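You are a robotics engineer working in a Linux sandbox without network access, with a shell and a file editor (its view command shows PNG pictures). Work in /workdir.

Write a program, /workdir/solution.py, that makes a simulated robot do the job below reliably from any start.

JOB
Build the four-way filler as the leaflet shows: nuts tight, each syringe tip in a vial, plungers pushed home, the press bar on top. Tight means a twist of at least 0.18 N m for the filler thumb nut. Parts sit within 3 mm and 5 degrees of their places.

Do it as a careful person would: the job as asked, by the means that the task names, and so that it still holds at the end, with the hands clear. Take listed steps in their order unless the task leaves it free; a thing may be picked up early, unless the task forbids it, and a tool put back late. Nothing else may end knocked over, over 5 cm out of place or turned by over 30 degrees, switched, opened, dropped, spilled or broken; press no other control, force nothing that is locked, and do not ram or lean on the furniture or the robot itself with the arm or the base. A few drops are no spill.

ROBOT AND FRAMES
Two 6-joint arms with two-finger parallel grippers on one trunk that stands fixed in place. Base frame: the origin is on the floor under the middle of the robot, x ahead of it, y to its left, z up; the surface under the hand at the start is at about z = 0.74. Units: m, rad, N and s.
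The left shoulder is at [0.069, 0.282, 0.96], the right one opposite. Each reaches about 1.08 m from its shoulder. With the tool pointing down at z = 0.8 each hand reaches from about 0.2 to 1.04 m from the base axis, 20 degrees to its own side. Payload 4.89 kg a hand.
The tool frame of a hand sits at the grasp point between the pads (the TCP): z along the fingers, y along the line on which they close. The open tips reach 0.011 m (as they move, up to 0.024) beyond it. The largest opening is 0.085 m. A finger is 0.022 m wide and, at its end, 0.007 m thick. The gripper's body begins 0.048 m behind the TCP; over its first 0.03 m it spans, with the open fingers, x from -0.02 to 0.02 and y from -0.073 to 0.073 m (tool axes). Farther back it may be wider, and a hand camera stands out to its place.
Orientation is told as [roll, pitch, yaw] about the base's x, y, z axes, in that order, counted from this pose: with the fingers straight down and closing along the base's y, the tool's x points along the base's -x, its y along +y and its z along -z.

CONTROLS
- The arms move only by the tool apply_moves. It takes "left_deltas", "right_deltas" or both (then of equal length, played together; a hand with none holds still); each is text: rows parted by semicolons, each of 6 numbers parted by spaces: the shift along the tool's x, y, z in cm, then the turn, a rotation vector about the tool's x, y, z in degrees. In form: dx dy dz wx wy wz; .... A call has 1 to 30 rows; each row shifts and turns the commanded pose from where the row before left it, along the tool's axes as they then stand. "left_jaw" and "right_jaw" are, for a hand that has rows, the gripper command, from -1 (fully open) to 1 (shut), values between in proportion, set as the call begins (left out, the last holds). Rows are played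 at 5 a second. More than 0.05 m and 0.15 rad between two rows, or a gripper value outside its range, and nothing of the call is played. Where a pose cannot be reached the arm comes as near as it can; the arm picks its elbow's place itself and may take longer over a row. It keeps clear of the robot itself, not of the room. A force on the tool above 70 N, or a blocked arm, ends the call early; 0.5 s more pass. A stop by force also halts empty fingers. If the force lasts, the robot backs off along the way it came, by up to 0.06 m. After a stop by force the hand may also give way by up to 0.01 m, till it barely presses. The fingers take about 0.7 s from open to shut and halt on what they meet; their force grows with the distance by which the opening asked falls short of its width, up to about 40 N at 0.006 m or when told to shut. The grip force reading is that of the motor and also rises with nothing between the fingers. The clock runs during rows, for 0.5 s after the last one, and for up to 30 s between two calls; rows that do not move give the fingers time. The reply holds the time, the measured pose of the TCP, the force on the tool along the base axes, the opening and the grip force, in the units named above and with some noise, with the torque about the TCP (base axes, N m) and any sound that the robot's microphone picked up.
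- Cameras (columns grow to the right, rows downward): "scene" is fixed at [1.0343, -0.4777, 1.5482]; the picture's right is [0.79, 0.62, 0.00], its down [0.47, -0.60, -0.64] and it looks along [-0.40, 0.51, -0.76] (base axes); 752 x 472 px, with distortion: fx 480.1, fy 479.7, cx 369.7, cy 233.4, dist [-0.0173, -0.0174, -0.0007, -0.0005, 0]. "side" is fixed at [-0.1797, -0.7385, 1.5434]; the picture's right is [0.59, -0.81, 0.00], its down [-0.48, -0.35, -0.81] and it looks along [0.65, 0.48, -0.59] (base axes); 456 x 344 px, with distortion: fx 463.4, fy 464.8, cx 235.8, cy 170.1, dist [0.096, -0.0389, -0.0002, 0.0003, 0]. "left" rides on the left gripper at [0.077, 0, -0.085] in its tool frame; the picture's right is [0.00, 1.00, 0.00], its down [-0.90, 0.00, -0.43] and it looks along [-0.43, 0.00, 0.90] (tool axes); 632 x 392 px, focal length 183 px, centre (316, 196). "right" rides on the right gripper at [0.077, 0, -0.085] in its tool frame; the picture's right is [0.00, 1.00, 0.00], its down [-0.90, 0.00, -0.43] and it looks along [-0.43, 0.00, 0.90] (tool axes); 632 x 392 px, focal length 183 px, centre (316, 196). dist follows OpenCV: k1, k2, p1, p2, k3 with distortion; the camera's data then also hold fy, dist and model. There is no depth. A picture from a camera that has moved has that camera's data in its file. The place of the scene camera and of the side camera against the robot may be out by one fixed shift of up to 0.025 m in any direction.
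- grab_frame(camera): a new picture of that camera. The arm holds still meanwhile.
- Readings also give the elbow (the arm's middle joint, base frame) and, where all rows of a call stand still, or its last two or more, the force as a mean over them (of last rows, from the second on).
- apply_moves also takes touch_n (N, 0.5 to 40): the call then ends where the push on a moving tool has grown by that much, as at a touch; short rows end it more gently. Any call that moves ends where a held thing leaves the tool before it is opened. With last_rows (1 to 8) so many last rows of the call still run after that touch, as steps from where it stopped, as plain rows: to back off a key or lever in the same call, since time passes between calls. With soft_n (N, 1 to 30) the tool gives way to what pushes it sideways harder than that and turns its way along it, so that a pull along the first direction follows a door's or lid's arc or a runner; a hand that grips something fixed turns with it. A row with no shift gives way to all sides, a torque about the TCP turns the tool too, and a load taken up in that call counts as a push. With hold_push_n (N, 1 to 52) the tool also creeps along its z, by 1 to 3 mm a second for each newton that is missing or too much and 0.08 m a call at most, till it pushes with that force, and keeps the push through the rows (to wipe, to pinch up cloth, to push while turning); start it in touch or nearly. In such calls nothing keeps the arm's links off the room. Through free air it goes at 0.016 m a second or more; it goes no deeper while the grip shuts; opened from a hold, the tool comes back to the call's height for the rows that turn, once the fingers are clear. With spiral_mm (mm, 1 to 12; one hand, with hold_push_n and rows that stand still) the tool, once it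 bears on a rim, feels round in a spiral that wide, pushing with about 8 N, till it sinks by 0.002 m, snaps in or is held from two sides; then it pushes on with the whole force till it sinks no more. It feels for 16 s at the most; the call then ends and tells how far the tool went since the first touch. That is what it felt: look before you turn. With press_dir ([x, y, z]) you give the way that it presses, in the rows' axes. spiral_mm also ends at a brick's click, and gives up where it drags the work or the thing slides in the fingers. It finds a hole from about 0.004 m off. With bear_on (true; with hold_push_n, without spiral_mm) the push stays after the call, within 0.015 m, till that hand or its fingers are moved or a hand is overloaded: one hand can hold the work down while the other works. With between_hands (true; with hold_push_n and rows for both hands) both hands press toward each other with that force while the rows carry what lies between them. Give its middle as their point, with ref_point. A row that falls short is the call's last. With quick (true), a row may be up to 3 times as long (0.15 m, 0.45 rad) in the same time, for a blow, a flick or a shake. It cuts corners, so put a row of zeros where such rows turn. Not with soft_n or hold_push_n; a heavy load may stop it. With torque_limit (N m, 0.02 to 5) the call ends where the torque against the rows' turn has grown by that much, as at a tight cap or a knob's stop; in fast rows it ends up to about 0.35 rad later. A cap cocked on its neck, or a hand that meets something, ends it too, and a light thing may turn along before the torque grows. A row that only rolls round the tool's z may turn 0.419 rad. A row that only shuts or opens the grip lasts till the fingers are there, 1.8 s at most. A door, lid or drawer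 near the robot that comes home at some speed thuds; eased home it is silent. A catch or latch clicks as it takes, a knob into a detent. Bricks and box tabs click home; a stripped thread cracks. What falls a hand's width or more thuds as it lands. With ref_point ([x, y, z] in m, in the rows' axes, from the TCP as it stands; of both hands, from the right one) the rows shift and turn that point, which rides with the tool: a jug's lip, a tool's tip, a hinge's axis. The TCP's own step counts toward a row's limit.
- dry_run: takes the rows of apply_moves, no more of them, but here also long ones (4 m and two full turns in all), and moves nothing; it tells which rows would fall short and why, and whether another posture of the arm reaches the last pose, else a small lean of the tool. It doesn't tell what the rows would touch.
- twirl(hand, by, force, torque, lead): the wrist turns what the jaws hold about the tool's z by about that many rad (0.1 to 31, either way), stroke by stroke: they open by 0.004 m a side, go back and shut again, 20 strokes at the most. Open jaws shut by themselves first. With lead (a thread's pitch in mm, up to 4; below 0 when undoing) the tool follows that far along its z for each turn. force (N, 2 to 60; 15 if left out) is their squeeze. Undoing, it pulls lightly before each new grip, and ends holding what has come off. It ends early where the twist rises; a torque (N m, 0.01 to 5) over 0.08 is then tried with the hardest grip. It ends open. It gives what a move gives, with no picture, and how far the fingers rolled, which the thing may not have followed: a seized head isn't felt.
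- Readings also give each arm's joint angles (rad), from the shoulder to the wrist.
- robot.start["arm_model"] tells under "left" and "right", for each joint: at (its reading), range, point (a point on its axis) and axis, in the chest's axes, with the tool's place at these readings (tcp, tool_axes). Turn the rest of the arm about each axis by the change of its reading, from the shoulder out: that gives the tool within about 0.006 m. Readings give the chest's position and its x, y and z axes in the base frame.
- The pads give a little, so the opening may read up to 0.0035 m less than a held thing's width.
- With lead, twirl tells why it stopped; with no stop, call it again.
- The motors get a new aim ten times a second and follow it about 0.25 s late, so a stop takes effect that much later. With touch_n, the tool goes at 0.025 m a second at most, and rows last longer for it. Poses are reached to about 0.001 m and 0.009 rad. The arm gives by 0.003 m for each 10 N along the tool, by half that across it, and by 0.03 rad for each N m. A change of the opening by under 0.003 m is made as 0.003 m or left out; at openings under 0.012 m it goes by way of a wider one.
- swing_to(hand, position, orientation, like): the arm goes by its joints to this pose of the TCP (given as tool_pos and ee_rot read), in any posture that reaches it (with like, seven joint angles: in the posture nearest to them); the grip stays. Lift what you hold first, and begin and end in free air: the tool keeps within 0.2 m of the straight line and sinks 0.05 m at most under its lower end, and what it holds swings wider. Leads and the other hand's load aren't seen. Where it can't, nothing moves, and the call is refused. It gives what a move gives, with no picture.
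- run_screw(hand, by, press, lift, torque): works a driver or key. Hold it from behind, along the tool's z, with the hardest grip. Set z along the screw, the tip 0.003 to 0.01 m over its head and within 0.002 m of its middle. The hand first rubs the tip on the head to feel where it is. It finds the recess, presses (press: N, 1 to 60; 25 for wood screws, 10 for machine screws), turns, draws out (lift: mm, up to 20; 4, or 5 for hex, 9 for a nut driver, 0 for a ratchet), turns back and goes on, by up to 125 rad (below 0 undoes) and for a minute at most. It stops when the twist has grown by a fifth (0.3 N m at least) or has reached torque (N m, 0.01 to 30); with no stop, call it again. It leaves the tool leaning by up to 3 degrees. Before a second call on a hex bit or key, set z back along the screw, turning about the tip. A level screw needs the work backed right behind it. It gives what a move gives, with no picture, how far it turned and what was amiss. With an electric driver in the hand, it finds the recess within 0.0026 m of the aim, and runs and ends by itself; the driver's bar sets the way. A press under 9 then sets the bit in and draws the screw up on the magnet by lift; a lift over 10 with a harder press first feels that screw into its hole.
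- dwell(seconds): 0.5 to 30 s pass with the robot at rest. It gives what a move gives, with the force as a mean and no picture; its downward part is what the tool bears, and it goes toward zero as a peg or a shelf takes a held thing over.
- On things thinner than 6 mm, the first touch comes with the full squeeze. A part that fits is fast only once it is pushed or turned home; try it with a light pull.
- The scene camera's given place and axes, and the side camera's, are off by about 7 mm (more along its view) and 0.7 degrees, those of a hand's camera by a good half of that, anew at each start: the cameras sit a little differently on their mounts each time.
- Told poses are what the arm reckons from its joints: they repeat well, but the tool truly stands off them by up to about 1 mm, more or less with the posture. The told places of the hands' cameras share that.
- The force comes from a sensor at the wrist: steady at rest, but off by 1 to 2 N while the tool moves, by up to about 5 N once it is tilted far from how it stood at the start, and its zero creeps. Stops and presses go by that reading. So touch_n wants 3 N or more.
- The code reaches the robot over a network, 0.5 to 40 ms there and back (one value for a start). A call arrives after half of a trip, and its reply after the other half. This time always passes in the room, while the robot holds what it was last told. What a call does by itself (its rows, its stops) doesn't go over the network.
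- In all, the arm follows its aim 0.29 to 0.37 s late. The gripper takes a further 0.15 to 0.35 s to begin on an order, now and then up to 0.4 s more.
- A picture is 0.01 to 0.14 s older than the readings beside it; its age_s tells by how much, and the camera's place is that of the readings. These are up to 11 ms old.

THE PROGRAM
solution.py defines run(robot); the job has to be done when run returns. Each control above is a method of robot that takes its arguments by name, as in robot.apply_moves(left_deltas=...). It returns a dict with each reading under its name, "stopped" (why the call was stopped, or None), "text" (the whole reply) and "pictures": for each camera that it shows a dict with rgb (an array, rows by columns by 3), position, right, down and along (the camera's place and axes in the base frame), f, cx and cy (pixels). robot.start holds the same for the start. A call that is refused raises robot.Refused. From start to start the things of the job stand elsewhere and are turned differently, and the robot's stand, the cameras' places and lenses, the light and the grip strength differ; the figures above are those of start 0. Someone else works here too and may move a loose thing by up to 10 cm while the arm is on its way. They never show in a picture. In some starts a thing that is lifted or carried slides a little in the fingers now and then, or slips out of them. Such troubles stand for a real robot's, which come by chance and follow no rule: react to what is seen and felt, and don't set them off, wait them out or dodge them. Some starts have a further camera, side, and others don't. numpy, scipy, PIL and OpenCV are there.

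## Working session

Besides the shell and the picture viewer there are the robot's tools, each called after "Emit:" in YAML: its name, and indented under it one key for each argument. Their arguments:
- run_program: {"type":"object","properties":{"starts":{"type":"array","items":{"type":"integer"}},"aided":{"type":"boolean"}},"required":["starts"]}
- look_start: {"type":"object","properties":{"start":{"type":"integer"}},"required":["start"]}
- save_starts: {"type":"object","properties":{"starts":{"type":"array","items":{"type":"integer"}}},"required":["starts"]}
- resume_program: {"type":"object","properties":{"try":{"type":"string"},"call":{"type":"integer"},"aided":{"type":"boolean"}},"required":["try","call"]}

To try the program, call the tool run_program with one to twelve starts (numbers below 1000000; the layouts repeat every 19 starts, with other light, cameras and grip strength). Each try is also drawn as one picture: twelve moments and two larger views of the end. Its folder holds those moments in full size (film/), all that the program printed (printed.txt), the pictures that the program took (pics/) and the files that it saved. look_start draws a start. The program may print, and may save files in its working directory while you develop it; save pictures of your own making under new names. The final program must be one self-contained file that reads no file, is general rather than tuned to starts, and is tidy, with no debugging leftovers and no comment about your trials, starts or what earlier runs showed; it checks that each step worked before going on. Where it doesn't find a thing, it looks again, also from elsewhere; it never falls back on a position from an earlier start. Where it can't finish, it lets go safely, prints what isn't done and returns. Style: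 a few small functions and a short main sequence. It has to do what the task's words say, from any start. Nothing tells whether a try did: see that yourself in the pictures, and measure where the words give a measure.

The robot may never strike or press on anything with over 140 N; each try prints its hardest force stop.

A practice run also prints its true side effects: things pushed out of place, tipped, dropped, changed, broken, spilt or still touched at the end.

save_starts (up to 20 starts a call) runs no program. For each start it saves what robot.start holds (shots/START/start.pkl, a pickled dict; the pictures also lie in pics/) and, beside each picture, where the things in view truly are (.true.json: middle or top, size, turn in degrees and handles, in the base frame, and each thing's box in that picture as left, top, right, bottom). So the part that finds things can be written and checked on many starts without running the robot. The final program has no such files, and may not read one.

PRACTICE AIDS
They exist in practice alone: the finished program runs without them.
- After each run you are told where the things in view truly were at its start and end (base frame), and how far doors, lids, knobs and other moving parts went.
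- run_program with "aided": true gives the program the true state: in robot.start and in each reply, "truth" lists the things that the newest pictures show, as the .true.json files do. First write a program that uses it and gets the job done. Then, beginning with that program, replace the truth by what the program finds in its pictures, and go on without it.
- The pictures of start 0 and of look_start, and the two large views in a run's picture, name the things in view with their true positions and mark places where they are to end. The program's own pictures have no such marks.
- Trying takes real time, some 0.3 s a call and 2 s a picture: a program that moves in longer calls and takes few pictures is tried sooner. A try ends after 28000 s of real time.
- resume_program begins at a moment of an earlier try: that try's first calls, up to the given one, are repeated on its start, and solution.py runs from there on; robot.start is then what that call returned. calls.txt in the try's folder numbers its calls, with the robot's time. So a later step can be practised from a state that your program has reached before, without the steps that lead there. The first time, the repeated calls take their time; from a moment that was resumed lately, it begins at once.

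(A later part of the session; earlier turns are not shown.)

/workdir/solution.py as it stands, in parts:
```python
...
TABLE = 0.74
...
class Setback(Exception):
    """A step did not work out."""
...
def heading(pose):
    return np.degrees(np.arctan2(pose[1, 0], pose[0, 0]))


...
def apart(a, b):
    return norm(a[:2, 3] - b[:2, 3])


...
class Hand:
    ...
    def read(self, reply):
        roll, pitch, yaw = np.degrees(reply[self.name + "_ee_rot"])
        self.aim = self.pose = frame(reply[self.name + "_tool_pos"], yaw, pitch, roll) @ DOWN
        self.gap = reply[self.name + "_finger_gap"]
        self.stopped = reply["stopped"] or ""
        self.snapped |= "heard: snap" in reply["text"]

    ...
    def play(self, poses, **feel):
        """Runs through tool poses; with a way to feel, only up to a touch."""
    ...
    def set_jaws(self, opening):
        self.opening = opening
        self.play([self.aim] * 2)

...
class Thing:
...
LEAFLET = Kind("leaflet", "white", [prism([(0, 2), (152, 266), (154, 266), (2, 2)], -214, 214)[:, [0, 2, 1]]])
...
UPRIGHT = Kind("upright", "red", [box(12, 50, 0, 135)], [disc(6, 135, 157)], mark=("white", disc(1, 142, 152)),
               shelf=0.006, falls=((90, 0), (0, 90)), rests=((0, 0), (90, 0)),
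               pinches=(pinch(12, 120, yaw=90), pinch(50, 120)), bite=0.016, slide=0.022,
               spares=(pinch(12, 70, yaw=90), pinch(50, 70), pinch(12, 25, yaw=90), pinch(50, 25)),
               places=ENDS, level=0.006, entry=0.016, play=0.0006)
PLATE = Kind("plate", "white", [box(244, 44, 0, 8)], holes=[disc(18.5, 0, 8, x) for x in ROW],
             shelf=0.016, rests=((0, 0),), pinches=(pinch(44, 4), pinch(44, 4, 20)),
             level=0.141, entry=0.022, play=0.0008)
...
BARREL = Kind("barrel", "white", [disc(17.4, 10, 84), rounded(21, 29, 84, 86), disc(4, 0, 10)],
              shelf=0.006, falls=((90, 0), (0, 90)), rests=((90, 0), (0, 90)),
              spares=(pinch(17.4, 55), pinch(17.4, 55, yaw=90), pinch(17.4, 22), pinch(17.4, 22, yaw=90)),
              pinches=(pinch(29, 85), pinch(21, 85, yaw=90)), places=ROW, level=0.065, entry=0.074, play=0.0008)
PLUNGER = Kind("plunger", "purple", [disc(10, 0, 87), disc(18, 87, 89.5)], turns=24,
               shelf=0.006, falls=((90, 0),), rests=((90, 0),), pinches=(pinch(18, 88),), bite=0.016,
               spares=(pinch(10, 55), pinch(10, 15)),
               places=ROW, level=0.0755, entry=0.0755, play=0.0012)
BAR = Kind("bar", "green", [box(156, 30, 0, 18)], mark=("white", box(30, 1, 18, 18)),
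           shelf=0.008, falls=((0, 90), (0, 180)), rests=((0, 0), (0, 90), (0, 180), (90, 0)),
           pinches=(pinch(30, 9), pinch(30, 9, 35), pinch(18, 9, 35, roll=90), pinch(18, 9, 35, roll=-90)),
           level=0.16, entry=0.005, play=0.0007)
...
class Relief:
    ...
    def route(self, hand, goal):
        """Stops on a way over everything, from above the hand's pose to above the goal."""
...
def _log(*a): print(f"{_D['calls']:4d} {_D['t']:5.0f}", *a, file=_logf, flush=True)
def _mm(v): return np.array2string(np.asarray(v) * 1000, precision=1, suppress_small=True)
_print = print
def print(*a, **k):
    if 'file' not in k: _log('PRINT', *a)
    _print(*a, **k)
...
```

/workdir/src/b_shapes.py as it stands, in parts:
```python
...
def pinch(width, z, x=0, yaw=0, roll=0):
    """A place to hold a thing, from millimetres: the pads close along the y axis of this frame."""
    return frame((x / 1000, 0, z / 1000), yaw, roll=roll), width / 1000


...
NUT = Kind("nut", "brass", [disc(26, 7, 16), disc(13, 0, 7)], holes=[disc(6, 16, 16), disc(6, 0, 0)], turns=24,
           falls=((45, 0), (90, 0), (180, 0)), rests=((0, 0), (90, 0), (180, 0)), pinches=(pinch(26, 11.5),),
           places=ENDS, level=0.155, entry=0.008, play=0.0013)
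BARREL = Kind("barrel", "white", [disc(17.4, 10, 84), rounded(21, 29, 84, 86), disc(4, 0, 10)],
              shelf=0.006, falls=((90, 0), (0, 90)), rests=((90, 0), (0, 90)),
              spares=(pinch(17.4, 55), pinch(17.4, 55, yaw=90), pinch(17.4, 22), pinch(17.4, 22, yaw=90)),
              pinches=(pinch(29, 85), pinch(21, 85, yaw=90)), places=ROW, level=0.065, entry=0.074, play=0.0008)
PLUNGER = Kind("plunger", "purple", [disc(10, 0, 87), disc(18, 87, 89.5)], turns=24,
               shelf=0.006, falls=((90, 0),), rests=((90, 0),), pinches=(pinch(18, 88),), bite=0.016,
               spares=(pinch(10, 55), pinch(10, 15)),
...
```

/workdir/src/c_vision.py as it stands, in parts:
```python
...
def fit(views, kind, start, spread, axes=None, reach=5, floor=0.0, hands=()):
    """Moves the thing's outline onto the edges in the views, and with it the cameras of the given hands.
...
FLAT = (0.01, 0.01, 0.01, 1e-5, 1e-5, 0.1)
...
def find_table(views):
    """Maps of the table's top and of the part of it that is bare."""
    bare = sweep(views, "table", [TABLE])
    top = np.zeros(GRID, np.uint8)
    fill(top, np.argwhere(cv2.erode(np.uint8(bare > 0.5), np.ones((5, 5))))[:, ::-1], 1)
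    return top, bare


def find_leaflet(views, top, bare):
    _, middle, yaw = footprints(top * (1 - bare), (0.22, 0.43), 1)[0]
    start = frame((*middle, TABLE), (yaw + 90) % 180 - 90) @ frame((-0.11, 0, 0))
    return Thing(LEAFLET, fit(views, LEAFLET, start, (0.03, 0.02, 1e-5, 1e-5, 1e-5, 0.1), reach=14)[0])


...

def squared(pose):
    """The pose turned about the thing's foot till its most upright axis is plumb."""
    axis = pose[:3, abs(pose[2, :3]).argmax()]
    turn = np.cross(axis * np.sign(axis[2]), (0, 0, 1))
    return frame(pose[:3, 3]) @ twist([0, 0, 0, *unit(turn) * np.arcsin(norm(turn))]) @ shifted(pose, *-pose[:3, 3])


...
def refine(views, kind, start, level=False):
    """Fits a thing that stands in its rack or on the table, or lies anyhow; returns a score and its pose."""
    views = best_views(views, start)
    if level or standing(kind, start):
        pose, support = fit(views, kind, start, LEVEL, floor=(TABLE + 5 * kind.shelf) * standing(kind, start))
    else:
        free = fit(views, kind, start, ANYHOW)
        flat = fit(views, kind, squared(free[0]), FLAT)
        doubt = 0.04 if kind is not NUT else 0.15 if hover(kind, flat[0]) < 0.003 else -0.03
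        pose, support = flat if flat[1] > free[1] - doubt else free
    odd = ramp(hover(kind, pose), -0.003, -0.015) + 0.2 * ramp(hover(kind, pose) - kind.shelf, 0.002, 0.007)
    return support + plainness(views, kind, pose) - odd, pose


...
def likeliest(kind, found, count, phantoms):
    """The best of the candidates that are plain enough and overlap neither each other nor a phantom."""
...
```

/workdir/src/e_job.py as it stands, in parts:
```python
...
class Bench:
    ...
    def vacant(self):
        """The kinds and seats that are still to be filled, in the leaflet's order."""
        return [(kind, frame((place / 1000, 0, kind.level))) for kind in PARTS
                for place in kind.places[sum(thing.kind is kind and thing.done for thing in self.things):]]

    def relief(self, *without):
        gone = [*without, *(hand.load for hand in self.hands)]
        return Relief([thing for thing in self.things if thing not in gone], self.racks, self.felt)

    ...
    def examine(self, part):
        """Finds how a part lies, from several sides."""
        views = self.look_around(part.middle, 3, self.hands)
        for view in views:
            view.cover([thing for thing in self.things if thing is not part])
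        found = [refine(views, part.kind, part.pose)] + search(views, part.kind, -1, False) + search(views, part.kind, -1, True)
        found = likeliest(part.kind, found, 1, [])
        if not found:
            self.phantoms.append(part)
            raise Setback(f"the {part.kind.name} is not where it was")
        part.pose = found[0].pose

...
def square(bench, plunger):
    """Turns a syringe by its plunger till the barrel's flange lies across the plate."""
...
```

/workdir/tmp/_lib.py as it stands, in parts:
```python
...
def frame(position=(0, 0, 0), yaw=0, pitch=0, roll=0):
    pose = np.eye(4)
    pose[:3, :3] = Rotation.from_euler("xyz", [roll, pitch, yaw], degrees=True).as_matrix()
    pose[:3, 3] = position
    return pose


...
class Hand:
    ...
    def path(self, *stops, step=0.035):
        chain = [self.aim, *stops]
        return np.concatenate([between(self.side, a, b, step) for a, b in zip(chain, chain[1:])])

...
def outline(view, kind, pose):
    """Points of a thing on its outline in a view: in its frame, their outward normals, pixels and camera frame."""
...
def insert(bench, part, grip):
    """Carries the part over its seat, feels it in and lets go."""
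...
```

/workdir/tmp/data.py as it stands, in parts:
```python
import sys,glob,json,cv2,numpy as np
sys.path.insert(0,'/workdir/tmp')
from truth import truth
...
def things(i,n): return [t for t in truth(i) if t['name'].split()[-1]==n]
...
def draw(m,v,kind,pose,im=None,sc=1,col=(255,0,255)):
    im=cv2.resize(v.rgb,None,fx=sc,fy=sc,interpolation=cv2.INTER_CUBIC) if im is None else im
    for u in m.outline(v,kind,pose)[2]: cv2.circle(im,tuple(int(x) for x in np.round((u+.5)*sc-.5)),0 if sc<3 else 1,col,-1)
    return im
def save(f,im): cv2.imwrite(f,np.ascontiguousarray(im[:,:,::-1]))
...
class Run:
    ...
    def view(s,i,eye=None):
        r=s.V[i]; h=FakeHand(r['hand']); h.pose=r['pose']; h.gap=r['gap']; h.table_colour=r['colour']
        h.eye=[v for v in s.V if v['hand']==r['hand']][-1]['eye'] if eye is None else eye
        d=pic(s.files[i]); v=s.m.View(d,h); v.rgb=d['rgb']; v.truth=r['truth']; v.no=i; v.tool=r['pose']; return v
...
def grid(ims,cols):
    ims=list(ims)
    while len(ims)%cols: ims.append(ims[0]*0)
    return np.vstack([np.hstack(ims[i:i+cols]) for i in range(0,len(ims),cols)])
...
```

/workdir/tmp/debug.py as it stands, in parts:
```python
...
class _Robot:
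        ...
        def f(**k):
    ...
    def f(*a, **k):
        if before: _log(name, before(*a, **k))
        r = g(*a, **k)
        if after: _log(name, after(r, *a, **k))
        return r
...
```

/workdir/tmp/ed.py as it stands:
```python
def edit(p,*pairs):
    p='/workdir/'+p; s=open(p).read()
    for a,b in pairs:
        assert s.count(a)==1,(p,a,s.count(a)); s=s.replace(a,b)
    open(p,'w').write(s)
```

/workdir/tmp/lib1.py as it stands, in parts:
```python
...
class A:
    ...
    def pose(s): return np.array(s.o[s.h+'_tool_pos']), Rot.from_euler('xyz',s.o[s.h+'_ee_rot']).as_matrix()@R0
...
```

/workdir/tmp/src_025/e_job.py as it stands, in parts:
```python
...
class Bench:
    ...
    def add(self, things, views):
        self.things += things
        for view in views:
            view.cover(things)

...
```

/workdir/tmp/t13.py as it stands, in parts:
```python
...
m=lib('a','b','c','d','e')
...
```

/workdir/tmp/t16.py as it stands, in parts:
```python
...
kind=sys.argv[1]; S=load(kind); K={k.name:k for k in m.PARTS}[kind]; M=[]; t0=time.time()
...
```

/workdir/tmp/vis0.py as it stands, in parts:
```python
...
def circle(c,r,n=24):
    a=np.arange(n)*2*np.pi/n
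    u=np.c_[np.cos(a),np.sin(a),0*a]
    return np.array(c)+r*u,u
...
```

```bash
cd /workdir && grep "found barrel\|\*\|PRINT" runs/030_start32/log.txt | tail -42 | cut -c1-150; cat tmp/t16.py
```

```text
  65   161   found barrel 1.46[792.2,78.5,793.,]L0 1.39[798.,222.4,793.,]L0 1.35[794.1,126.5,793.,]L0 1.34[796.,174.4,793.,]L0 
 242   670   * twirl  fingers rolled: 17.802
 243   733   * twirl  fingers rolled: 15.708
 244   768   * twirl the twist at the wrist rose to the torque asked for fingers rolled: 3.979
 267   888   * twirl  fingers rolled: 17.802
 268   951   * twirl  fingers rolled: 15.708
 269   987   * twirl the twist at the wrist rose to the torque asked for fingers rolled: 4.416
 302  1058   * apply_moves stopped in row 19 (right hand): the held thing left the tool; the commanded pose is now the measured one [ 780.4 -169.3  96
 302  1058 PRINT Setback: the barrel slipped out of the fingers
 349  1147   found barrel 1.68[,711.6,-141.6,749.8]L88 1.48[798.1,222.3,793.,]L0 
 356  1182   found barrel 1.68[,711.4,-141.4,749.,]L88 err[ 0.   0.4 -0.1] tilt 88.0/88 yaw 2.7
 375  1237   found barrel 1.69[,711.5,-141.4,749.,]L88 0.81[502.7,-34.,766.5]L90 err[ 0.1  0.4 -0.2] tilt 87.8/88 yaw 2.8
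 375  1237 PRINT Setback: no barrel is within reach
 423  1337   found barrel 1.63[,711.5,-141.5,749.1]L88 err[ 0.1  0.3 -0.1] tilt 87.9/88 yaw 3.0
 429  1369   found barrel 1.65[,711.4,-141.5,748.9]L88 1.18[514.8,93.7,754.7]L90 err[ 0.   0.3 -0.3] tilt 87.7/88 yaw 2.7
 429  1369 PRINT Setback: no barrel is within reach
 477  1469   found barrel 1.62[,711.4,-141.4,749.,]L88 err[-0.   0.4 -0.2] tilt 88.1/88 yaw 3.0
 483  1501   found barrel 1.68[,711.5,-141.4,749.2]L88 1.16[515.6,98.8,755.5]L87 err[0.  0.4 0. ] tilt 88.0/88 yaw 2.0
 483  1501 PRINT Setback: no barrel is within reach
 532  1602   found barrel 1.65[,711.4,-141.5,749.2]L88 err[0.  0.3 0. ] tilt 87.7/88 yaw 3.1
 539  1635   found barrel 1.66[,711.4,-141.3,749.1]L88 1.38[511.1,94.6,750.8]L91 err[ 0.   0.4 -0. ] tilt 87.9/88 yaw 2.4
 539  1635 PRINT Setback: no barrel is within reach
 587  1735   found barrel 1.63[,711.3,-141.4,749.1]L88 err[-0.1  0.4 -0. ] tilt 88.1/88 yaw 3.9
 594  1767   found barrel 1.64[,711.4,-141.4,749.1]L88 err[ 0.   0.4 -0.1] tilt 88.1/88 yaw 2.1
 594  1767 PRINT Setback: no barrel is within reach
 642  1868   found barrel 1.63[,711.4,-141.5,748.9]L88 err[-0.   0.3 -0.2] tilt 87.9/88 yaw 2.9
 649  1900   found barrel 1.66[,711.6,-141.5,749.2]L88 err[0.1 0.3 0.1] tilt 88.1/88 yaw 2.6
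 649  1900 PRINT Setback: no barrel is within reach
 697  2000   found barrel 1.64[,711.4,-141.6,749.2]L88 err[0.  0.2 0. ] tilt 87.9/88 yaw 4.0
 703  2031   found barrel 1.68[,711.5,-141.4,749.1]L88 1.36[514.1,94.4,753.6]L98 err[ 0.1  0.3 -0. ] tilt 87.8/88 yaw 3.2
 703  2031 PRINT Setback: no barrel is within reach
 752  2132   found barrel 1.64[,711.5,-141.4,749.1]L88 err[ 0.1  0.3 -0.1] tilt 87.9/88 yaw 3.8
 759  2164   found barrel 1.63[,711.7,-141.3,748.9]L88 1.14[514.1,90.8,753.6]L90 err[ 0.3  0.4 -0.2] tilt 87.9/88 yaw 4.8
 777  2218   found barrel 1.67[,742.8,-115.1,749.3]L89 1.28[,535.1,-272.2,793.,]L0 err[-0.4  0.   0.2] tilt 88.5/88 yaw -1.0
 777  2218 PRINT Setback: no barrel is within reach
 826  2323   found barrel 1.71[,742.8,-115.1,749.6]L89 err[-0.3  0.1  0.5] tilt 88.5/88 yaw -0.5
 833  2356   found barrel 1.68[,742.7,-115.,,749.4]L88 0.98[,570.5,-255.1,793.,]L0 err[-0.5  0.2  0.2] tilt 88.5/88 yaw 0.1
 833  2356 PRINT Setback: no barrel is within reach
 882  2461   found barrel 1.71[,742.7,-115.3,749.5]L88 err[-0.5 -0.1  0.4] tilt 88.4/88 yaw -0.2
 889  2494   found barrel 1.67[,742.6,-115.2,749.1]L88 1.10[,469.9,-304.6,756.4]L71 err[-0.6  0.  -0. ] tilt 88.4/88 yaw 0.2
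 889  2494 PRINT Setback: no barrel is within reach
 894  2513 PRINT Not mounted: barrel, plunger, plunger, plunger, plunger, bar
from t13 import *
import time
kind=sys.argv[1]; S=load(kind); K={k.name:k for k in m.PARTS}[kind]; M=[]; t0=time.time()
for j,(e,vs,t) in enumerate(S):
    F=[m.refine(vs,K,e['start'])]+m.search(vs,K,-1,False)+m.search(vs,K,-1,True)
    F.sort(key=lambda f:-f[0]); s,p=F[0]
    c=m.carry(p,((K.points.min(0)+K.points.max(0))/2)[None])[0]
    wrong=[(a,m.lean(q)) for a,q in F if q[:3,2]@p[:3,2]<.8][:1] or [(0,0)]
    M.append(s-wrong[0][0])
    if abs(m.lean(p)-t['tilt'])>3 or s-wrong[0][0]<.15 or t['tilt']>0 or np.linalg.norm(c-t['centre'])>.002:
        print(j,e['run'][5:],e['views'][0],f"score {s:.2f} lean {m.lean(p):.0f}/{t['tilt']} err",np.round((c-t['centre'])*1000,1),f'next {wrong[0][0]:.2f} L{wrong[0][1]:.0f}')
print(len(S),np.percentile(M,[0,10,50]),(time.time()-t0)/len(S))
```

```bash
cd /workdir && awk '$1>=759 && $1<=777' runs/030_start32/log.txt | cut -c1-190; grep -B6 -A22 -m1 "plate slipped" runs/030_start29/log.txt | cut -c1-170
```

```text
 759  2164   fit examine barrel v274 sup 0.91 pl 0.71 moved[ 0.2  0.1 -0.2] err[ 0.3  0.4 -0.2] tilt 87.9/88 yaw 4.8
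 759  2164   fit examine barrel v274 sup 0.86 pl 0.69 moved[ 0.2 -0.2  1.3] err[ 0.4  0.5 -0.5] tilt 90.0/88 yaw 84.6
 759  2164   found barrel 1.63[,711.7,-141.3,748.9]L88 1.14[514.1,90.8,753.6]L90 err[ 0.3  0.4 -0.2] tilt 87.9/88 yaw 4.8
 759  2164 plan right w17 tilt 34/30 seated False short 0 from[ 753.9 -120.7  747.2] lean 88 to[ 777.2 -147.2  750.4]
 761  2176   fit pick barrel v276 sup 1.00 pl 0.79 moved[-0.4 -0.9 -0. ] err[-0.1 -0.4 -0.2] tilt 87.9/88 yaw 5.3
 765  2186 pick gap 16.7 off[ 0.6  0.  -0.7]
 767  2191   fit see_load barrel v277 sup 0.94 pl 0.82 moved[-0.3 -0.3  0.5] err[-0.9  0.1  0.4] tilt 90.6/91 yaw -68.6
 768  2196 release -0.7 5.5! F[-1.6, -1.9, 2.6] M[0.07, -0.27, -0.18]
 777  2218   fit examine barrel v279 sup 0.95 pl 0.77 moved[-0.9 -1.4 -1.7] err[-0.4  0.   0.2] tilt 88.5/88 yaw -1.0
 777  2218   fit examine barrel v279 sup 0.84 pl 0.75 moved[-0.1 -0.2  1.1] err[-0.3 -0.   0.1] tilt 90.0/88 yaw 82.7
 777  2218   found barrel 1.67[,742.8,-115.1,749.3]L89 1.28[,535.1,-272.2,793.,]L0 err[-0.4  0.   0.2] tilt 88.5/88 yaw -1.0
 777  2218 plan None
 777  2218 PRINT Setback: no barrel is within reach
 175   457   fit examine plate v49 sup 0.99 pl 0.82 moved[-0.  -0.1  0. ] err[0.3 0.1 0.1] tilt 0.0/0 yaw 0.4
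 175   457   found plate 1.81[,792.3,-392.9,760.1]L0 err[0.3 0.1 0.1] tilt 0.0/0 yaw 0.4
 175   457 plan right w44 tilt 0/0 seated True short 0 from[ 792.3 -392.9  756.1] lean 0 to[833.7 -70.9 881. ]
 177   462   fit pick plate v52 sup 1.00 pl 0.87 moved[ 0.2  0.2 -0. ] err[0.5 0.3 0.1] tilt 0.0/0 yaw 0.3
 180   468 pick gap 43.9 off[0.3 0.  0.2]
 181   469   * apply_moves stopped in row 5 (right hand): the held thing left the tool; the commanded pose is now the measured one [ 792.6 -389.2  811.1]
 181   469 PRINT Setback: the plate slipped out of the fingers
 230   564   fit find_leaflet leaflet v73 sup 0.27 pl 0.25 moved[-23.5   9.6  -0. ] 
 230   564   fit find plate v69 sup 0.95 pl 0.84 moved[-0.7 -3.1 15.7] err[-0.1 -0.6 -0.2] tilt 0.3/0 yaw -0.4
 230   564   fit find plate v69 sup 0.95 pl 0.84 moved[0. 0. 0.] err[-0.1 -0.6 -0.2] tilt 0.0/0 yaw -0.4
 230   564   found plate 1.79[,791.9,-392.6,759.8]L0 0.65[,979.4,-115.2,766.9]L40 err[-0.1 -0.6 -0.2] tilt 0.0/0 yaw -0.4
 230   564   found bar 1.87[,710.5,-438.9,764.7]L12 err[ 0.5  0.1 -0.3] tilt 11.7/12 yaw 0.3
 230   564   found plunger 1.33[786.,299.2,789.5]L0 1.24[792.7,251.9,789.5]L0 1.24[806.1,156.6,789.5]L0 1.19[799.5,204.6,789.5]L0 
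 230   564   found barrel 1.52[892.6,294.9,793.,]L0 1.46[887.,151.3,793.,]L0 1.46[890.6,247.2,793.,]L0 1.45[888.8,199.3,793.,]L0 
 230   564   found nut 1.44[,647.,-224.1,752.,]L0 1.36[,583.1,-317.7,751.9]L0 
 230   564 mount ======== plate 0
 236   593   fit examine plate v74 sup 0.99 pl 0.82 moved[-0.3  0.1 -0.2] err[-0.4 -0.4 -0.4] tilt 0.1/0 yaw -0.4
 236   593   fit examine plate v74 sup 0.99 pl 0.82 moved[ 0. -0.  0.] err[-0.4 -0.4 -0.4] tilt 0.0/0 yaw -0.4
 236   593   found plate 1.80[,791.6,-392.4,759.6]L0 0.89[,789.8,-463.1,759.6]L0 err[-0.4 -0.4 -0.4] tilt 0.0/0 yaw -0.4
 236   593 plan right w44 tilt 0/0 seated True short 0 from[ 791.6 -392.4  755.6] lean 0 to[833.7 -70.9 881. ]
 238   597   fit pick plate v77 sup 1.00 pl 0.87 moved[0. 0. 0.] err[-0.4 -0.4 -0.4] tilt 0.0/0 yaw -0.5
 241   603 pick gap 43.9 off[0.  0.  0.2]
 242   607   * apply_moves stopped in row 17 (right hand): the held thing left the tool; the commanded pose is now the measured one [ 810.1 -249.5  880.7]
 242   607 PRINT Setback: the plate slipped out of the fingers
 290   700   fit find_leaflet leaflet v98 sup 0.29 pl 0.27 moved[-24.    9.1  -0. ] 
 290   700   fit find plate v94 sup 0.96 pl 0.77 moved[-2.3 -7.1 -5.5] err[-0.2 -0.7 -0.3] tilt 10.6/10 yaw -0.6
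 290   700   fit find plate v94 sup 0.48 pl 0.63 moved[-1.3  0.2  2.2] err[-0.9 -0.7  2. ] tilt 0.0/10 yaw -0.6
 290   700   found plate 1.73[,807.8,-256.7,760.7]L11 0.90[,864.9,-216.,,768.9]L11 err[-0.2 -0.7 -0.3] tilt 10.6/10 yaw -0.6
 290   700   found bar 1.94[,710.5,-439.3,765.,]L12 err[ 0.5 -0.3  0. ] tilt 12.0/12 yaw 0.5
```

```bash
cd /workdir && cat > /tmp/e2.py <<'P'
import sys; sys.path.insert(0,'/workdir/tmp')
from ed import edit
edit('src/c_vision.py',
('''def squared(pose):
    """The pose turned about the thing's foot till its most upright axis is plumb."""
    axis = pose[:3, abs(pose[2, :3]).argmax()]
    turn = np.cross(axis * np.sign(axis[2]), (0, 0, 1))
''','''def settled(kind, pose):
    """The pose turned about the thing's foot into the nearest way in which it can lie on a level top."""
    ups = [(frame(pitch=pitch, roll=roll) @ frame(yaw=360 * turn / kind.turns))[2, :3]
           for (pitch, roll), turn in product([(0, 0), *kind.falls, *kind.rests], range(kind.turns))]
    turn = np.cross(pose[:3, :3] @ max(ups, key=pose[2, :3].dot), (0, 0, 1))
'''),
("flat = fit(views, kind, squared(free[0]), FLAT)","flat = fit(views, kind, settled(kind, free[0]), FLAT)"))
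edit('src/b_shapes.py',
("falls=((90, 0), (0, 90)), rests=((90, 0), (0, 90)),","falls=((88, 0), (0, 85)), rests=((88, 0), (0, 85)),"),
("spares=(pinch(17.4, 55), pinch(17.4, 55, yaw=90), pinch(17.4, 22), pinch(17.4, 22, yaw=90)),",
 "spares=tuple(pinch(17.4, z, yaw=yaw) for z in (55, 22) for yaw in range(0, 180, 30)),"),
("shelf=0.006, falls=((90, 0),), rests=((90, 0),), pinches=(pinch(18, 88),)","shelf=0.006, falls=((87, 0),), rests=((87, 0),), pinches=(pinch(18, 88),)"),
("falls=((45, 0), (90, 0), (180, 0))","falls=((47, 0), (90, 0), (180, 0))"))
P
python3 /tmp/e2.py; grep -h "fit find_leaflet" runs/030_*/log.txt runs/028_*/log.txt | awk '{print $8}' | tr '\n' ' '; echo; grep "fit find_leaflet" runs/030_start29/log.txt; (python3 tmp/t16.py nut > tmp/a1.txt 2>&1 & python3 tmp/t16.py bar > tmp/a2.txt 2>&1; wait; tail -25 tmp/a1.txt; tail -8 tmp/a2.txt)
```

```text
0.69 0.69 0.48 0.69 0.67 0.79 0.64 0.64 0.25 0.26 0.27 0.29 0.51 0.79 0.37 0.79 0.75 0.77 0.77 0.75 0.77 0.76 0.77 0.78 0.77 0.77 0.63 0.65 0.55 0.73 0.18 0.73 0.34 0.65 0.15 0.14 0.51 0.69 0.30 0.79 0.57 0.82 0.75 0.72 0.71 0.51 0.81 0.77 0.73 0.58 0.77 0.39 0.79 0.48 0.76 0.71 
  39    69   fit find_leaflet leaflet v17 sup 0.25 pl 0.21 moved[-27.9   2.4  -0. ] 
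  64   156   fit find_leaflet leaflet v17 sup 0.26 pl 0.26 moved[-23.2   8.6  -0. ] 
 230   564   fit find_leaflet leaflet v73 sup 0.27 pl 0.25 moved[-23.5   9.6  -0. ] 
 290   700   fit find_leaflet leaflet v98 sup 0.29 pl 0.27 moved[-24.    9.1  -0. ] 
0 024_start18 52 score 1.10 lean 0/0 err [-0.2  0.2 -1.2] next 1.08 L165
1 024_start18 58 score 1.00 lean 0/0 err [-0.4 -1.2 -2.1] next 0.97 L170
2 024_start7 52 score 1.23 lean 0/0 err [ 0.4 -0.1  0.4] next 1.08 L159
10 025_start18 50 score 1.36 lean 90/90 err [-0.   0.4  0.4] next 0.86 L90
13 025_start2 45 score 1.22 lean 0/0 err [-229.6   -8.1    1. ] next 1.06 L90
25 025_start9 50 score 1.29 lean 20/20 err [-0.  -0.1 -0. ] next 0.97 L30
26 025_start9 75 score 1.30 lean 20/20 err [ 0.  -0.2 -0.2] next 1.01 L164
27 025_start9 100 score 1.36 lean 20/20 err [ 0.1 -0.1 -0.2] next 1.02 L164
28 025_start9 125 score 1.35 lean 21/20 err [ 0.1 -0.  -0.3] next 1.00 L114
29 025_start9 150 score 1.38 lean 21/21 err [ 0.1 -0.1 -0.4] next 0.91 L100
30 025_start9 175 score 1.36 lean 21/21 err [ 0.2 -0.1 -0.2] next 0.98 L110
31 025_start9 200 score 1.36 lean 22/21 err [ 0.3 -0.1  0. ] next 1.05 L164
32 025_start9 225 score 1.40 lean 21/21 err [-0.7  0.  -0.4] next 1.00 L33
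33 028_start0 52 score 1.04 lean 0/0 err [-0.5  0.2  0.5] next 0.95 L170
34 028_start0 77 score 1.05 lean 0/0 err [-0.7  0.2 -0.2] next 0.96 L168
35 028_start0 107 score 1.18 lean 90/90 err [0.4 0.2 0.1] next 0.89 L47
47 028_start16 58 score 0.95 lean 0/0 err [-0.1  0.5  0.9] next 0.84 L47
54 028_start6 67 score 1.27 lean 90/90 err [-0.5  0.1  0.2] next 0.89 L47
55 028_start6 72 score 1.26 lean 0/0 err [-1.1  0.6 -0.2] next 1.13 L166
56 028_start8 60 score 1.31 lean 90/90 err [-0.3 -0.1  0.1] next 0.92 L90
57 028_start8 65 score 1.16 lean 0/0 err [-0.4 -0.1 -0.4] next 1.03 L170
60 028_start9 58 score 1.33 lean 21/20 err [ 0.1 -0.3 -0.1] next 1.01 L162
61 028_start9 83 score 1.35 lean 22/20 err [ 0.1 -0.2 -0.3] next 1.02 L61
62 [0.02  0.132 0.282] 5.120393018568715
4 025_start2 76 score 1.67 lean 90/90 err [ 0.1  0.3 -0.1] next 0.69 L90
6 028_start0 148 score 1.50 lean 14/12 err [-0.   0.4  0.4] next 1.28 L166
7 028_start1 92 score 1.70 lean 0/0 err [-1.1  0.4  1. ] next 1.63 L169
10 028_start16 113 score 2.02 lean 7/0 err [-0.6 -0.3  0.7] next 1.81 L173
11 028_start5 146 score 1.78 lean 1/3 err [-0.1  1.  -0.2] next 1.65 L172
13 028_start8 101 score 1.65 lean 90/90 err [-1.1  0.7  0.9] next 1.60 L90
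14 028_start8 106 score 1.65 lean 90/90 err [0.2 0.  0. ] next 0.40 L148
16 [0.013 0.059 0.219] 4.099316984415054
```

```bash
cd /workdir && for d in runs/030_* runs/028_*; do echo -n "$d "; grep "fit find_leaflet" $d/log.txt | sed -n 2p | cut -c38-; done; cat > tmp/t23.py <<'P'
from t13 import *
IM=[]
for d in sys.argv[1:]:
    R=Run(m,'runs/'+d); f=[f for f in R.F if f['kind']=='leaflet'][1]
    vs=[R.view(i) for i in f['views']]
    n=[len(m.outline(v,m.LEAFLET,f['pose'])[0]) for v in vs]
    for i in (8,17):
        v=vs[i]; im=draw(m,v,m.LEAFLET,f['pose'],sc=1); im=draw(m,v,m.LEAFLET,f['start'],im=im,col=(0,255,0)); IM.append(im)
save('tmp/o.png',grid(IM,2))
P
python3 tmp/t23.py 030_start29 028_start13 028_start12
```

```text
runs/030_start21  v17 sup 0.69 pl 0.58 moved[ 1.3 -1.  -0. ] 
runs/030_start22  v17 sup 0.69 pl 0.55 moved[-1.5  3.  -0. ] 
runs/030_start23  v17 sup 0.79 pl 0.50 moved[-4.6 -2.7 -0. ] 
runs/030_start26  v17 sup 0.64 pl 0.54 moved[-0.9 -2.4 -0. ] 
runs/030_start29  v17 sup 0.26 pl 0.26 moved[-23.2   8.6  -0. ] 
runs/030_start30  v17 sup 0.79 pl 0.64 moved[ 4.8  2.  -0. ] 
runs/030_start32  v17 sup 0.79 pl 0.70 moved[-1.   1.9 -0. ] 
runs/030_start33  v17 sup 0.65 pl 0.51 moved[ 0.5 -3.9 -0. ] 
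runs/030_start34  v17 sup 0.73 pl 0.41 moved[-2.  -6.1  0. ] 
runs/030_start36  v17 sup 0.73 pl 0.59 moved[ 4.1 -1.  -0. ] 
runs/028_start0  v17 sup 0.65 pl 0.47 moved[ 3.6  0.7 -0. ] 
runs/028_start1  v17 sup 0.69 pl 0.56 moved[ 1.7  1.4 -0. ] 
runs/028_start12  v17 sup 0.79 pl 0.51 moved[ 2.1 -0.7 -0. ] 
runs/028_start13  v17 sup 0.82 pl 0.72 moved[-1.5  1.6 -0. ] 
runs/028_start16  v17 sup 0.72 pl 0.65 moved[ 4.8  0.  -0. ] 
runs/028_start5  v17 sup 0.81 pl 0.42 moved[-0.9  2.9 -0. ] 
runs/028_start6  v17 sup 0.77 pl 0.57 moved[-0.1 -4.6 -0. ] 
runs/028_start8  v17 sup 0.79 pl 0.52 moved[ 2.3 -1.  -0. ] 
runs/028_start9  v17 sup 0.76 pl 0.61 moved[-0.8  1.8 -0. ] 
```

View /workdir/tmp/o.png

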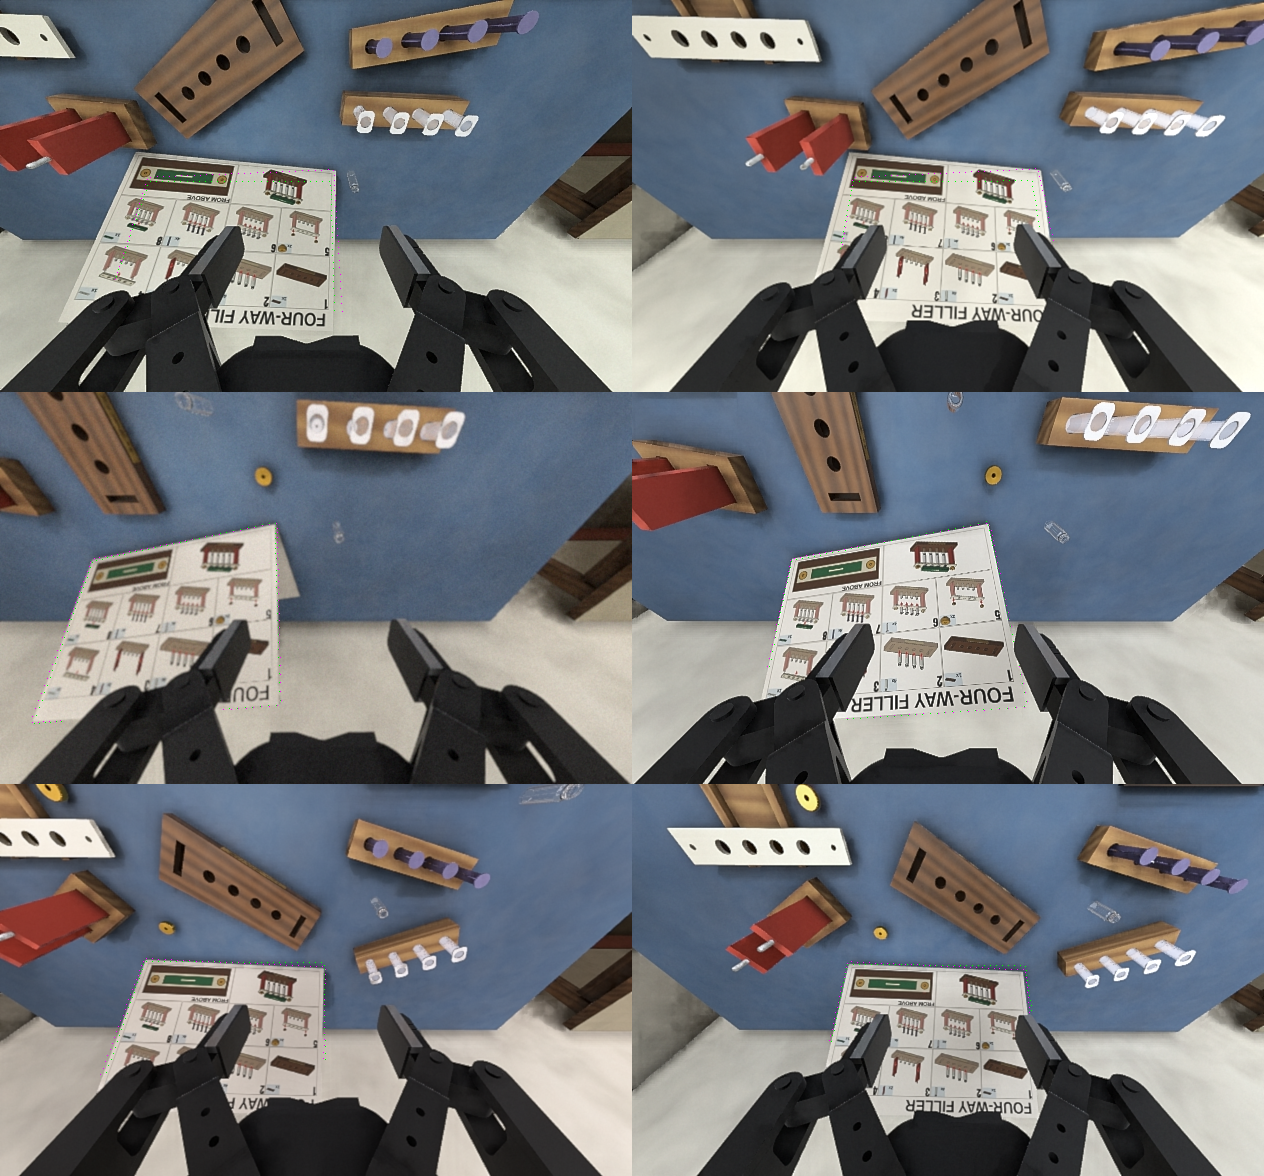

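```bash
cd /workdir && cat > /tmp/e3.py <<'P'
import sys; sys.path.insert(0,'/workdir/tmp')
from ed import edit
edit('src/c_vision.py',
('''    start = frame((*middle, TABLE), (yaw + 90) % 180 - 90) @ frame((-0.11, 0, 0))
    return Thing(LEAFLET, fit(views, LEAFLET, start, (0.03, 0.02, 1e-5, 1e-5, 1e-5, 0.1), reach=14)[0])
''','''    pose = frame((*middle, TABLE), (yaw + 90) % 180 - 90) @ frame((-0.11, 0, 0))
    for _ in range(3):
        pose = fit(views, LEAFLET, pose, (0.03, 0.02, 1e-5, 1e-5, 1e-5, 0.1), reach=14)[0]
    return Thing(LEAFLET, pose)
'''))
edit('src/e_job.py',
('''        found = likeliest(part.kind, found, 1, [])
''','''        found = likeliest(part.kind, [one for one in found if apart(one[1], part.pose) < 0.14], 1, [])
'''))
P
python3 /tmp/e3.py; cat > tmp/t24.py <<'P'
from t13 import *
R=Run(m,'runs/030_start29'); f=[f for f in R.F if f['kind']=='leaflet'][1]
vs=[R.view(i) for i in f['views']]; p=f['start']
for _ in range(4):
    p,s=m.fit(vs,m.LEAFLET,p,f['spread'],reach=14); print(p[:2,3],m.heading(p),s)
P
python3 tmp/t24.py
cat > tmp/drop.py <<'P'


# ---- practice harness: lets one part of each kind fall on the way to its seat
_insert = insert
_H = dict(rng=None, dropped=set(), fails=0, tries={})
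def insert(bench, part, grip):
    hand, kind = grip.hand, part.kind
    if _H['rng'] is None: _H['rng'] = np.random.default_rng(int(abs(bench.base.pose[:2, 3].sum()) * 1e7) + _SEED)
    rng = _H['rng']; left = sum(k is kind for k, _ in bench.vacant())
    if kind.name in _KINDS and kind not in _H['dropped'] and rng.random() < 1 / left:
        _H['dropped'].add(kind)
        way = hand.path(*bench.relief().route(hand, grip.goal @ inv(hand.hold)))
        n = int(rng.integers(2, max(len(way) - 3, 3)))
        hand.play(way[:n]); hand.load = None; hand.opening = hand.gap + 0.012; hand.play(way[n:n + 2])
        part.pose = hand.pose @ hand.hold; hand.set_jaws(0)
        _log('DROP', kind.name, n, len(way), _mm(part.middle))
        raise Setback(f'the {kind.name} was dropped by the harness')
    return _insert(bench, part, grip)
_mount2 = mount
def mount(bench, kind, seat):
    key = (kind.name, seat[0, 3]); _H['tries'][key] = _H['tries'].get(key, 0) + 1
    if _H['tries'][key] > 5:
        _log('PRINT GAVE UP', key); _print('GAVE UP', key)
        if kind in (UPRIGHT, PLATE, BAR): raise RuntimeError('gave up')
        t = Thing(kind, bench.base.pose @ seat, seat, True); bench.things.append(t); bench.part = None
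        if kind is BARREL: PLUNGER.places = PLUNGER.places[:0]; BAR.places = ()
        return
    _mount2(bench, kind, seat)
P
cat > bd.sh <<'P'
#!/bin/bash
# bd.sh seed kinds : debug build with the drop harness
cd /workdir; ./build.sh debug; echo "_SEED = $1; _KINDS = '$2'.split()" >> solution.py; cat tmp/drop.py >> solution.py; python3 -c "compile(open('solution.py').read(),'s','exec')"
P
chmod +x bd.sh; mv bd.sh tmp/; tmp/bd.sh 1 "vial upright plate nut barrel plunger bar"
```

```text
[ 1.033 -0.093] 4.107684552590633 0.22701383
[ 1.027 -0.093] 2.2501116366889597 0.28812736
[ 1.016 -0.09 ] -0.6584502783796367 0.31664172
[ 1.014 -0.09 ] -1.3822158405436977 0.33941737
1434 lines
```

```bash
cd /workdir && cat >> tmp/t24.py <<'P'
for _ in range(4):
    p,s=m.fit(vs,m.LEAFLET,p,f['spread'],reach=14); print(p[:2,3],m.heading(p),s)
q,s=m.fit(vs,m.LEAFLET,p,(.03,.02,.01,.1,.2,.1),reach=14); print(q,s)
IM=[]
for i in (2,3,8,12):
    v=vs[i]; im=cv2.resize(v.rgb,None,fx=1.2,fy=1.2)
    for P,c in((p,(255,0,255)),(q,(0,255,0))):
        for u in m.outline(v,m.LEAFLET,P)[2]: cv2.circle(im,tuple(int(x*1.2) for x in u),1,c,-1)
    IM.append(im)
save('tmp/o.png',grid(IM,2))
P
python3 tmp/t24.py
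```

```text
[ 1.033 -0.093] 4.107684552590633 0.22701383
[ 1.027 -0.093] 2.2501116366889597 0.28812736
[ 1.016 -0.09 ] -0.6584502783796367 0.31664172
[ 1.014 -0.09 ] -1.3822158405436977 0.33941737
[ 0.997 -0.084] -6.053230150155043 0.8218281
[ 0.997 -0.084] -6.066542446935092 0.8236536
[ 0.997 -0.084] -6.069431925127578 0.82538515
[ 0.997 -0.084] -6.065813825745526 0.8238644
[[ 0.994  0.107  0.004  0.996]
 [-0.107  0.994 -0.004 -0.083]
 [-0.005  0.003  1.     0.739]
 [ 0.     0.     0.     1.   ]] 0.82595724
```

View /workdir/tmp/o.png

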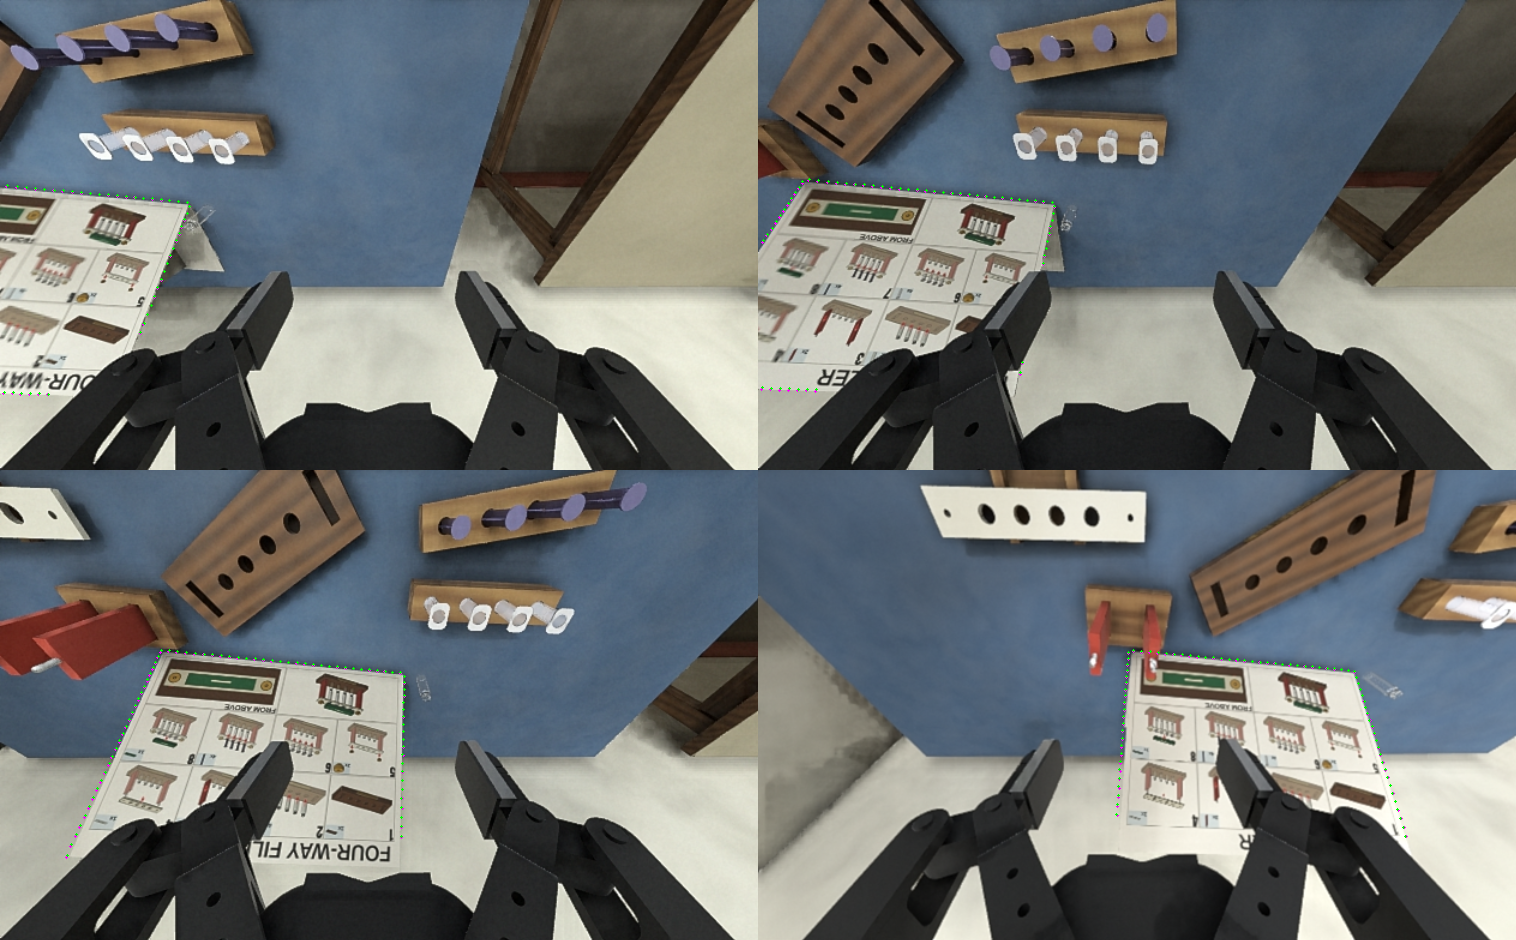

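```bash
cd /workdir && cat > /tmp/e4.py <<'P'
import sys; sys.path.insert(0,'/workdir/tmp')
from ed import edit
edit('src/c_vision.py',
('''    pose = frame((*middle, TABLE), (yaw + 90) % 180 - 90) @ frame((-0.11, 0, 0))
    for _ in range(3):
        pose = fit(views, LEAFLET, pose, (0.03, 0.02, 1e-5, 1e-5, 1e-5, 0.1), reach=14)[0]
    return Thing(LEAFLET, pose)
''','''    starts = [frame((*middle, TABLE), (yaw + 90) % 180 - 90) @ frame((x, 0, 0)) for x in (-0.11, -0.14, -0.17)]
    for _ in range(2):
        fits = [fit(views, LEAFLET, start, (0.03, 0.02, 1e-5, 1e-5, 1e-5, 0.1), reach=14) for start in starts]
        starts = [max(fits, key=lambda one: one[1])[0]]
    return Thing(LEAFLET, starts[0])
'''))
P
python3 /tmp/e4.py; cat > tmp/t24.py <<'P'
from t13 import *
for d in sorted(glob.glob('runs/030_*')+glob.glob('runs/028_*')):
    R=Run(m,d); f=[f for f in R.F if f['kind']=='leaflet'][1]; out=[]
    for eye in (np.eye(4),None):
        vs=[R.view(i,eye) for i in f['views']]
        t=m.find_leaflet(vs,*m.find_table(vs)); s=m.fit(vs,m.LEAFLET,t.pose,f['spread'],reach=14)[1]
        out+=[f'{s:.2f}',np.round((t.pose-f['pose'])[:2,3]*1000)]
    print(d,*out)
P
python3 tmp/t24.py; tmp/bd.sh 1 "vial upright plate nut barrel plunger bar"
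```

```text
runs/028_start0 0.34 [-1.  1.] 0.67 [ 0. -0.]
runs/028_start1 0.51 [-1. -2.] 0.65 [-0.  0.]
runs/028_start12 0.30 [-0. -4.] 0.82 [0. 0.]
runs/028_start13 0.57 [-6. -1.] 0.81 [-1.  0.]
runs/028_start16 0.76 [-7. -8.] 0.70 [-0. -0.]
runs/028_start5 0.51 [4. 3.] 0.80 [0. 0.]
runs/028_start6 0.58 [2. 2.] 0.77 [-0. -0.]
runs/028_start8 0.39 [-1.  3.] 0.83 [-0. -0.]
runs/028_start9 0.48 [1. 2.] 0.77 [-0.  0.]
runs/030_start21 0.69 [ 0. -0.] 0.67 [-0.  0.]
runs/030_start22 0.48 [ 0. -4.] 0.69 [-0. -0.]
runs/030_start23 0.67 [ 4. -3.] 0.79 [0. 0.]
runs/030_start26 0.64 [-3.  1.] 0.65 [-0. -0.]
runs/030_start29 0.40 [-40.   9.] 0.82 [-32.  10.]
runs/030_start30 0.50 [ 1. -1.] 0.80 [-0.  0.]
runs/030_start32 0.36 [-7.  2.] 0.79 [-1.  0.]
runs/030_start33 0.63 [-5.  2.] 0.67 [0. 0.]
runs/030_start34 0.55 [3. 1.] 0.75 [0. 0.]
runs/030_start36 0.49 [-5.  3.] 0.75 [-0.  0.]
1435 lines
```

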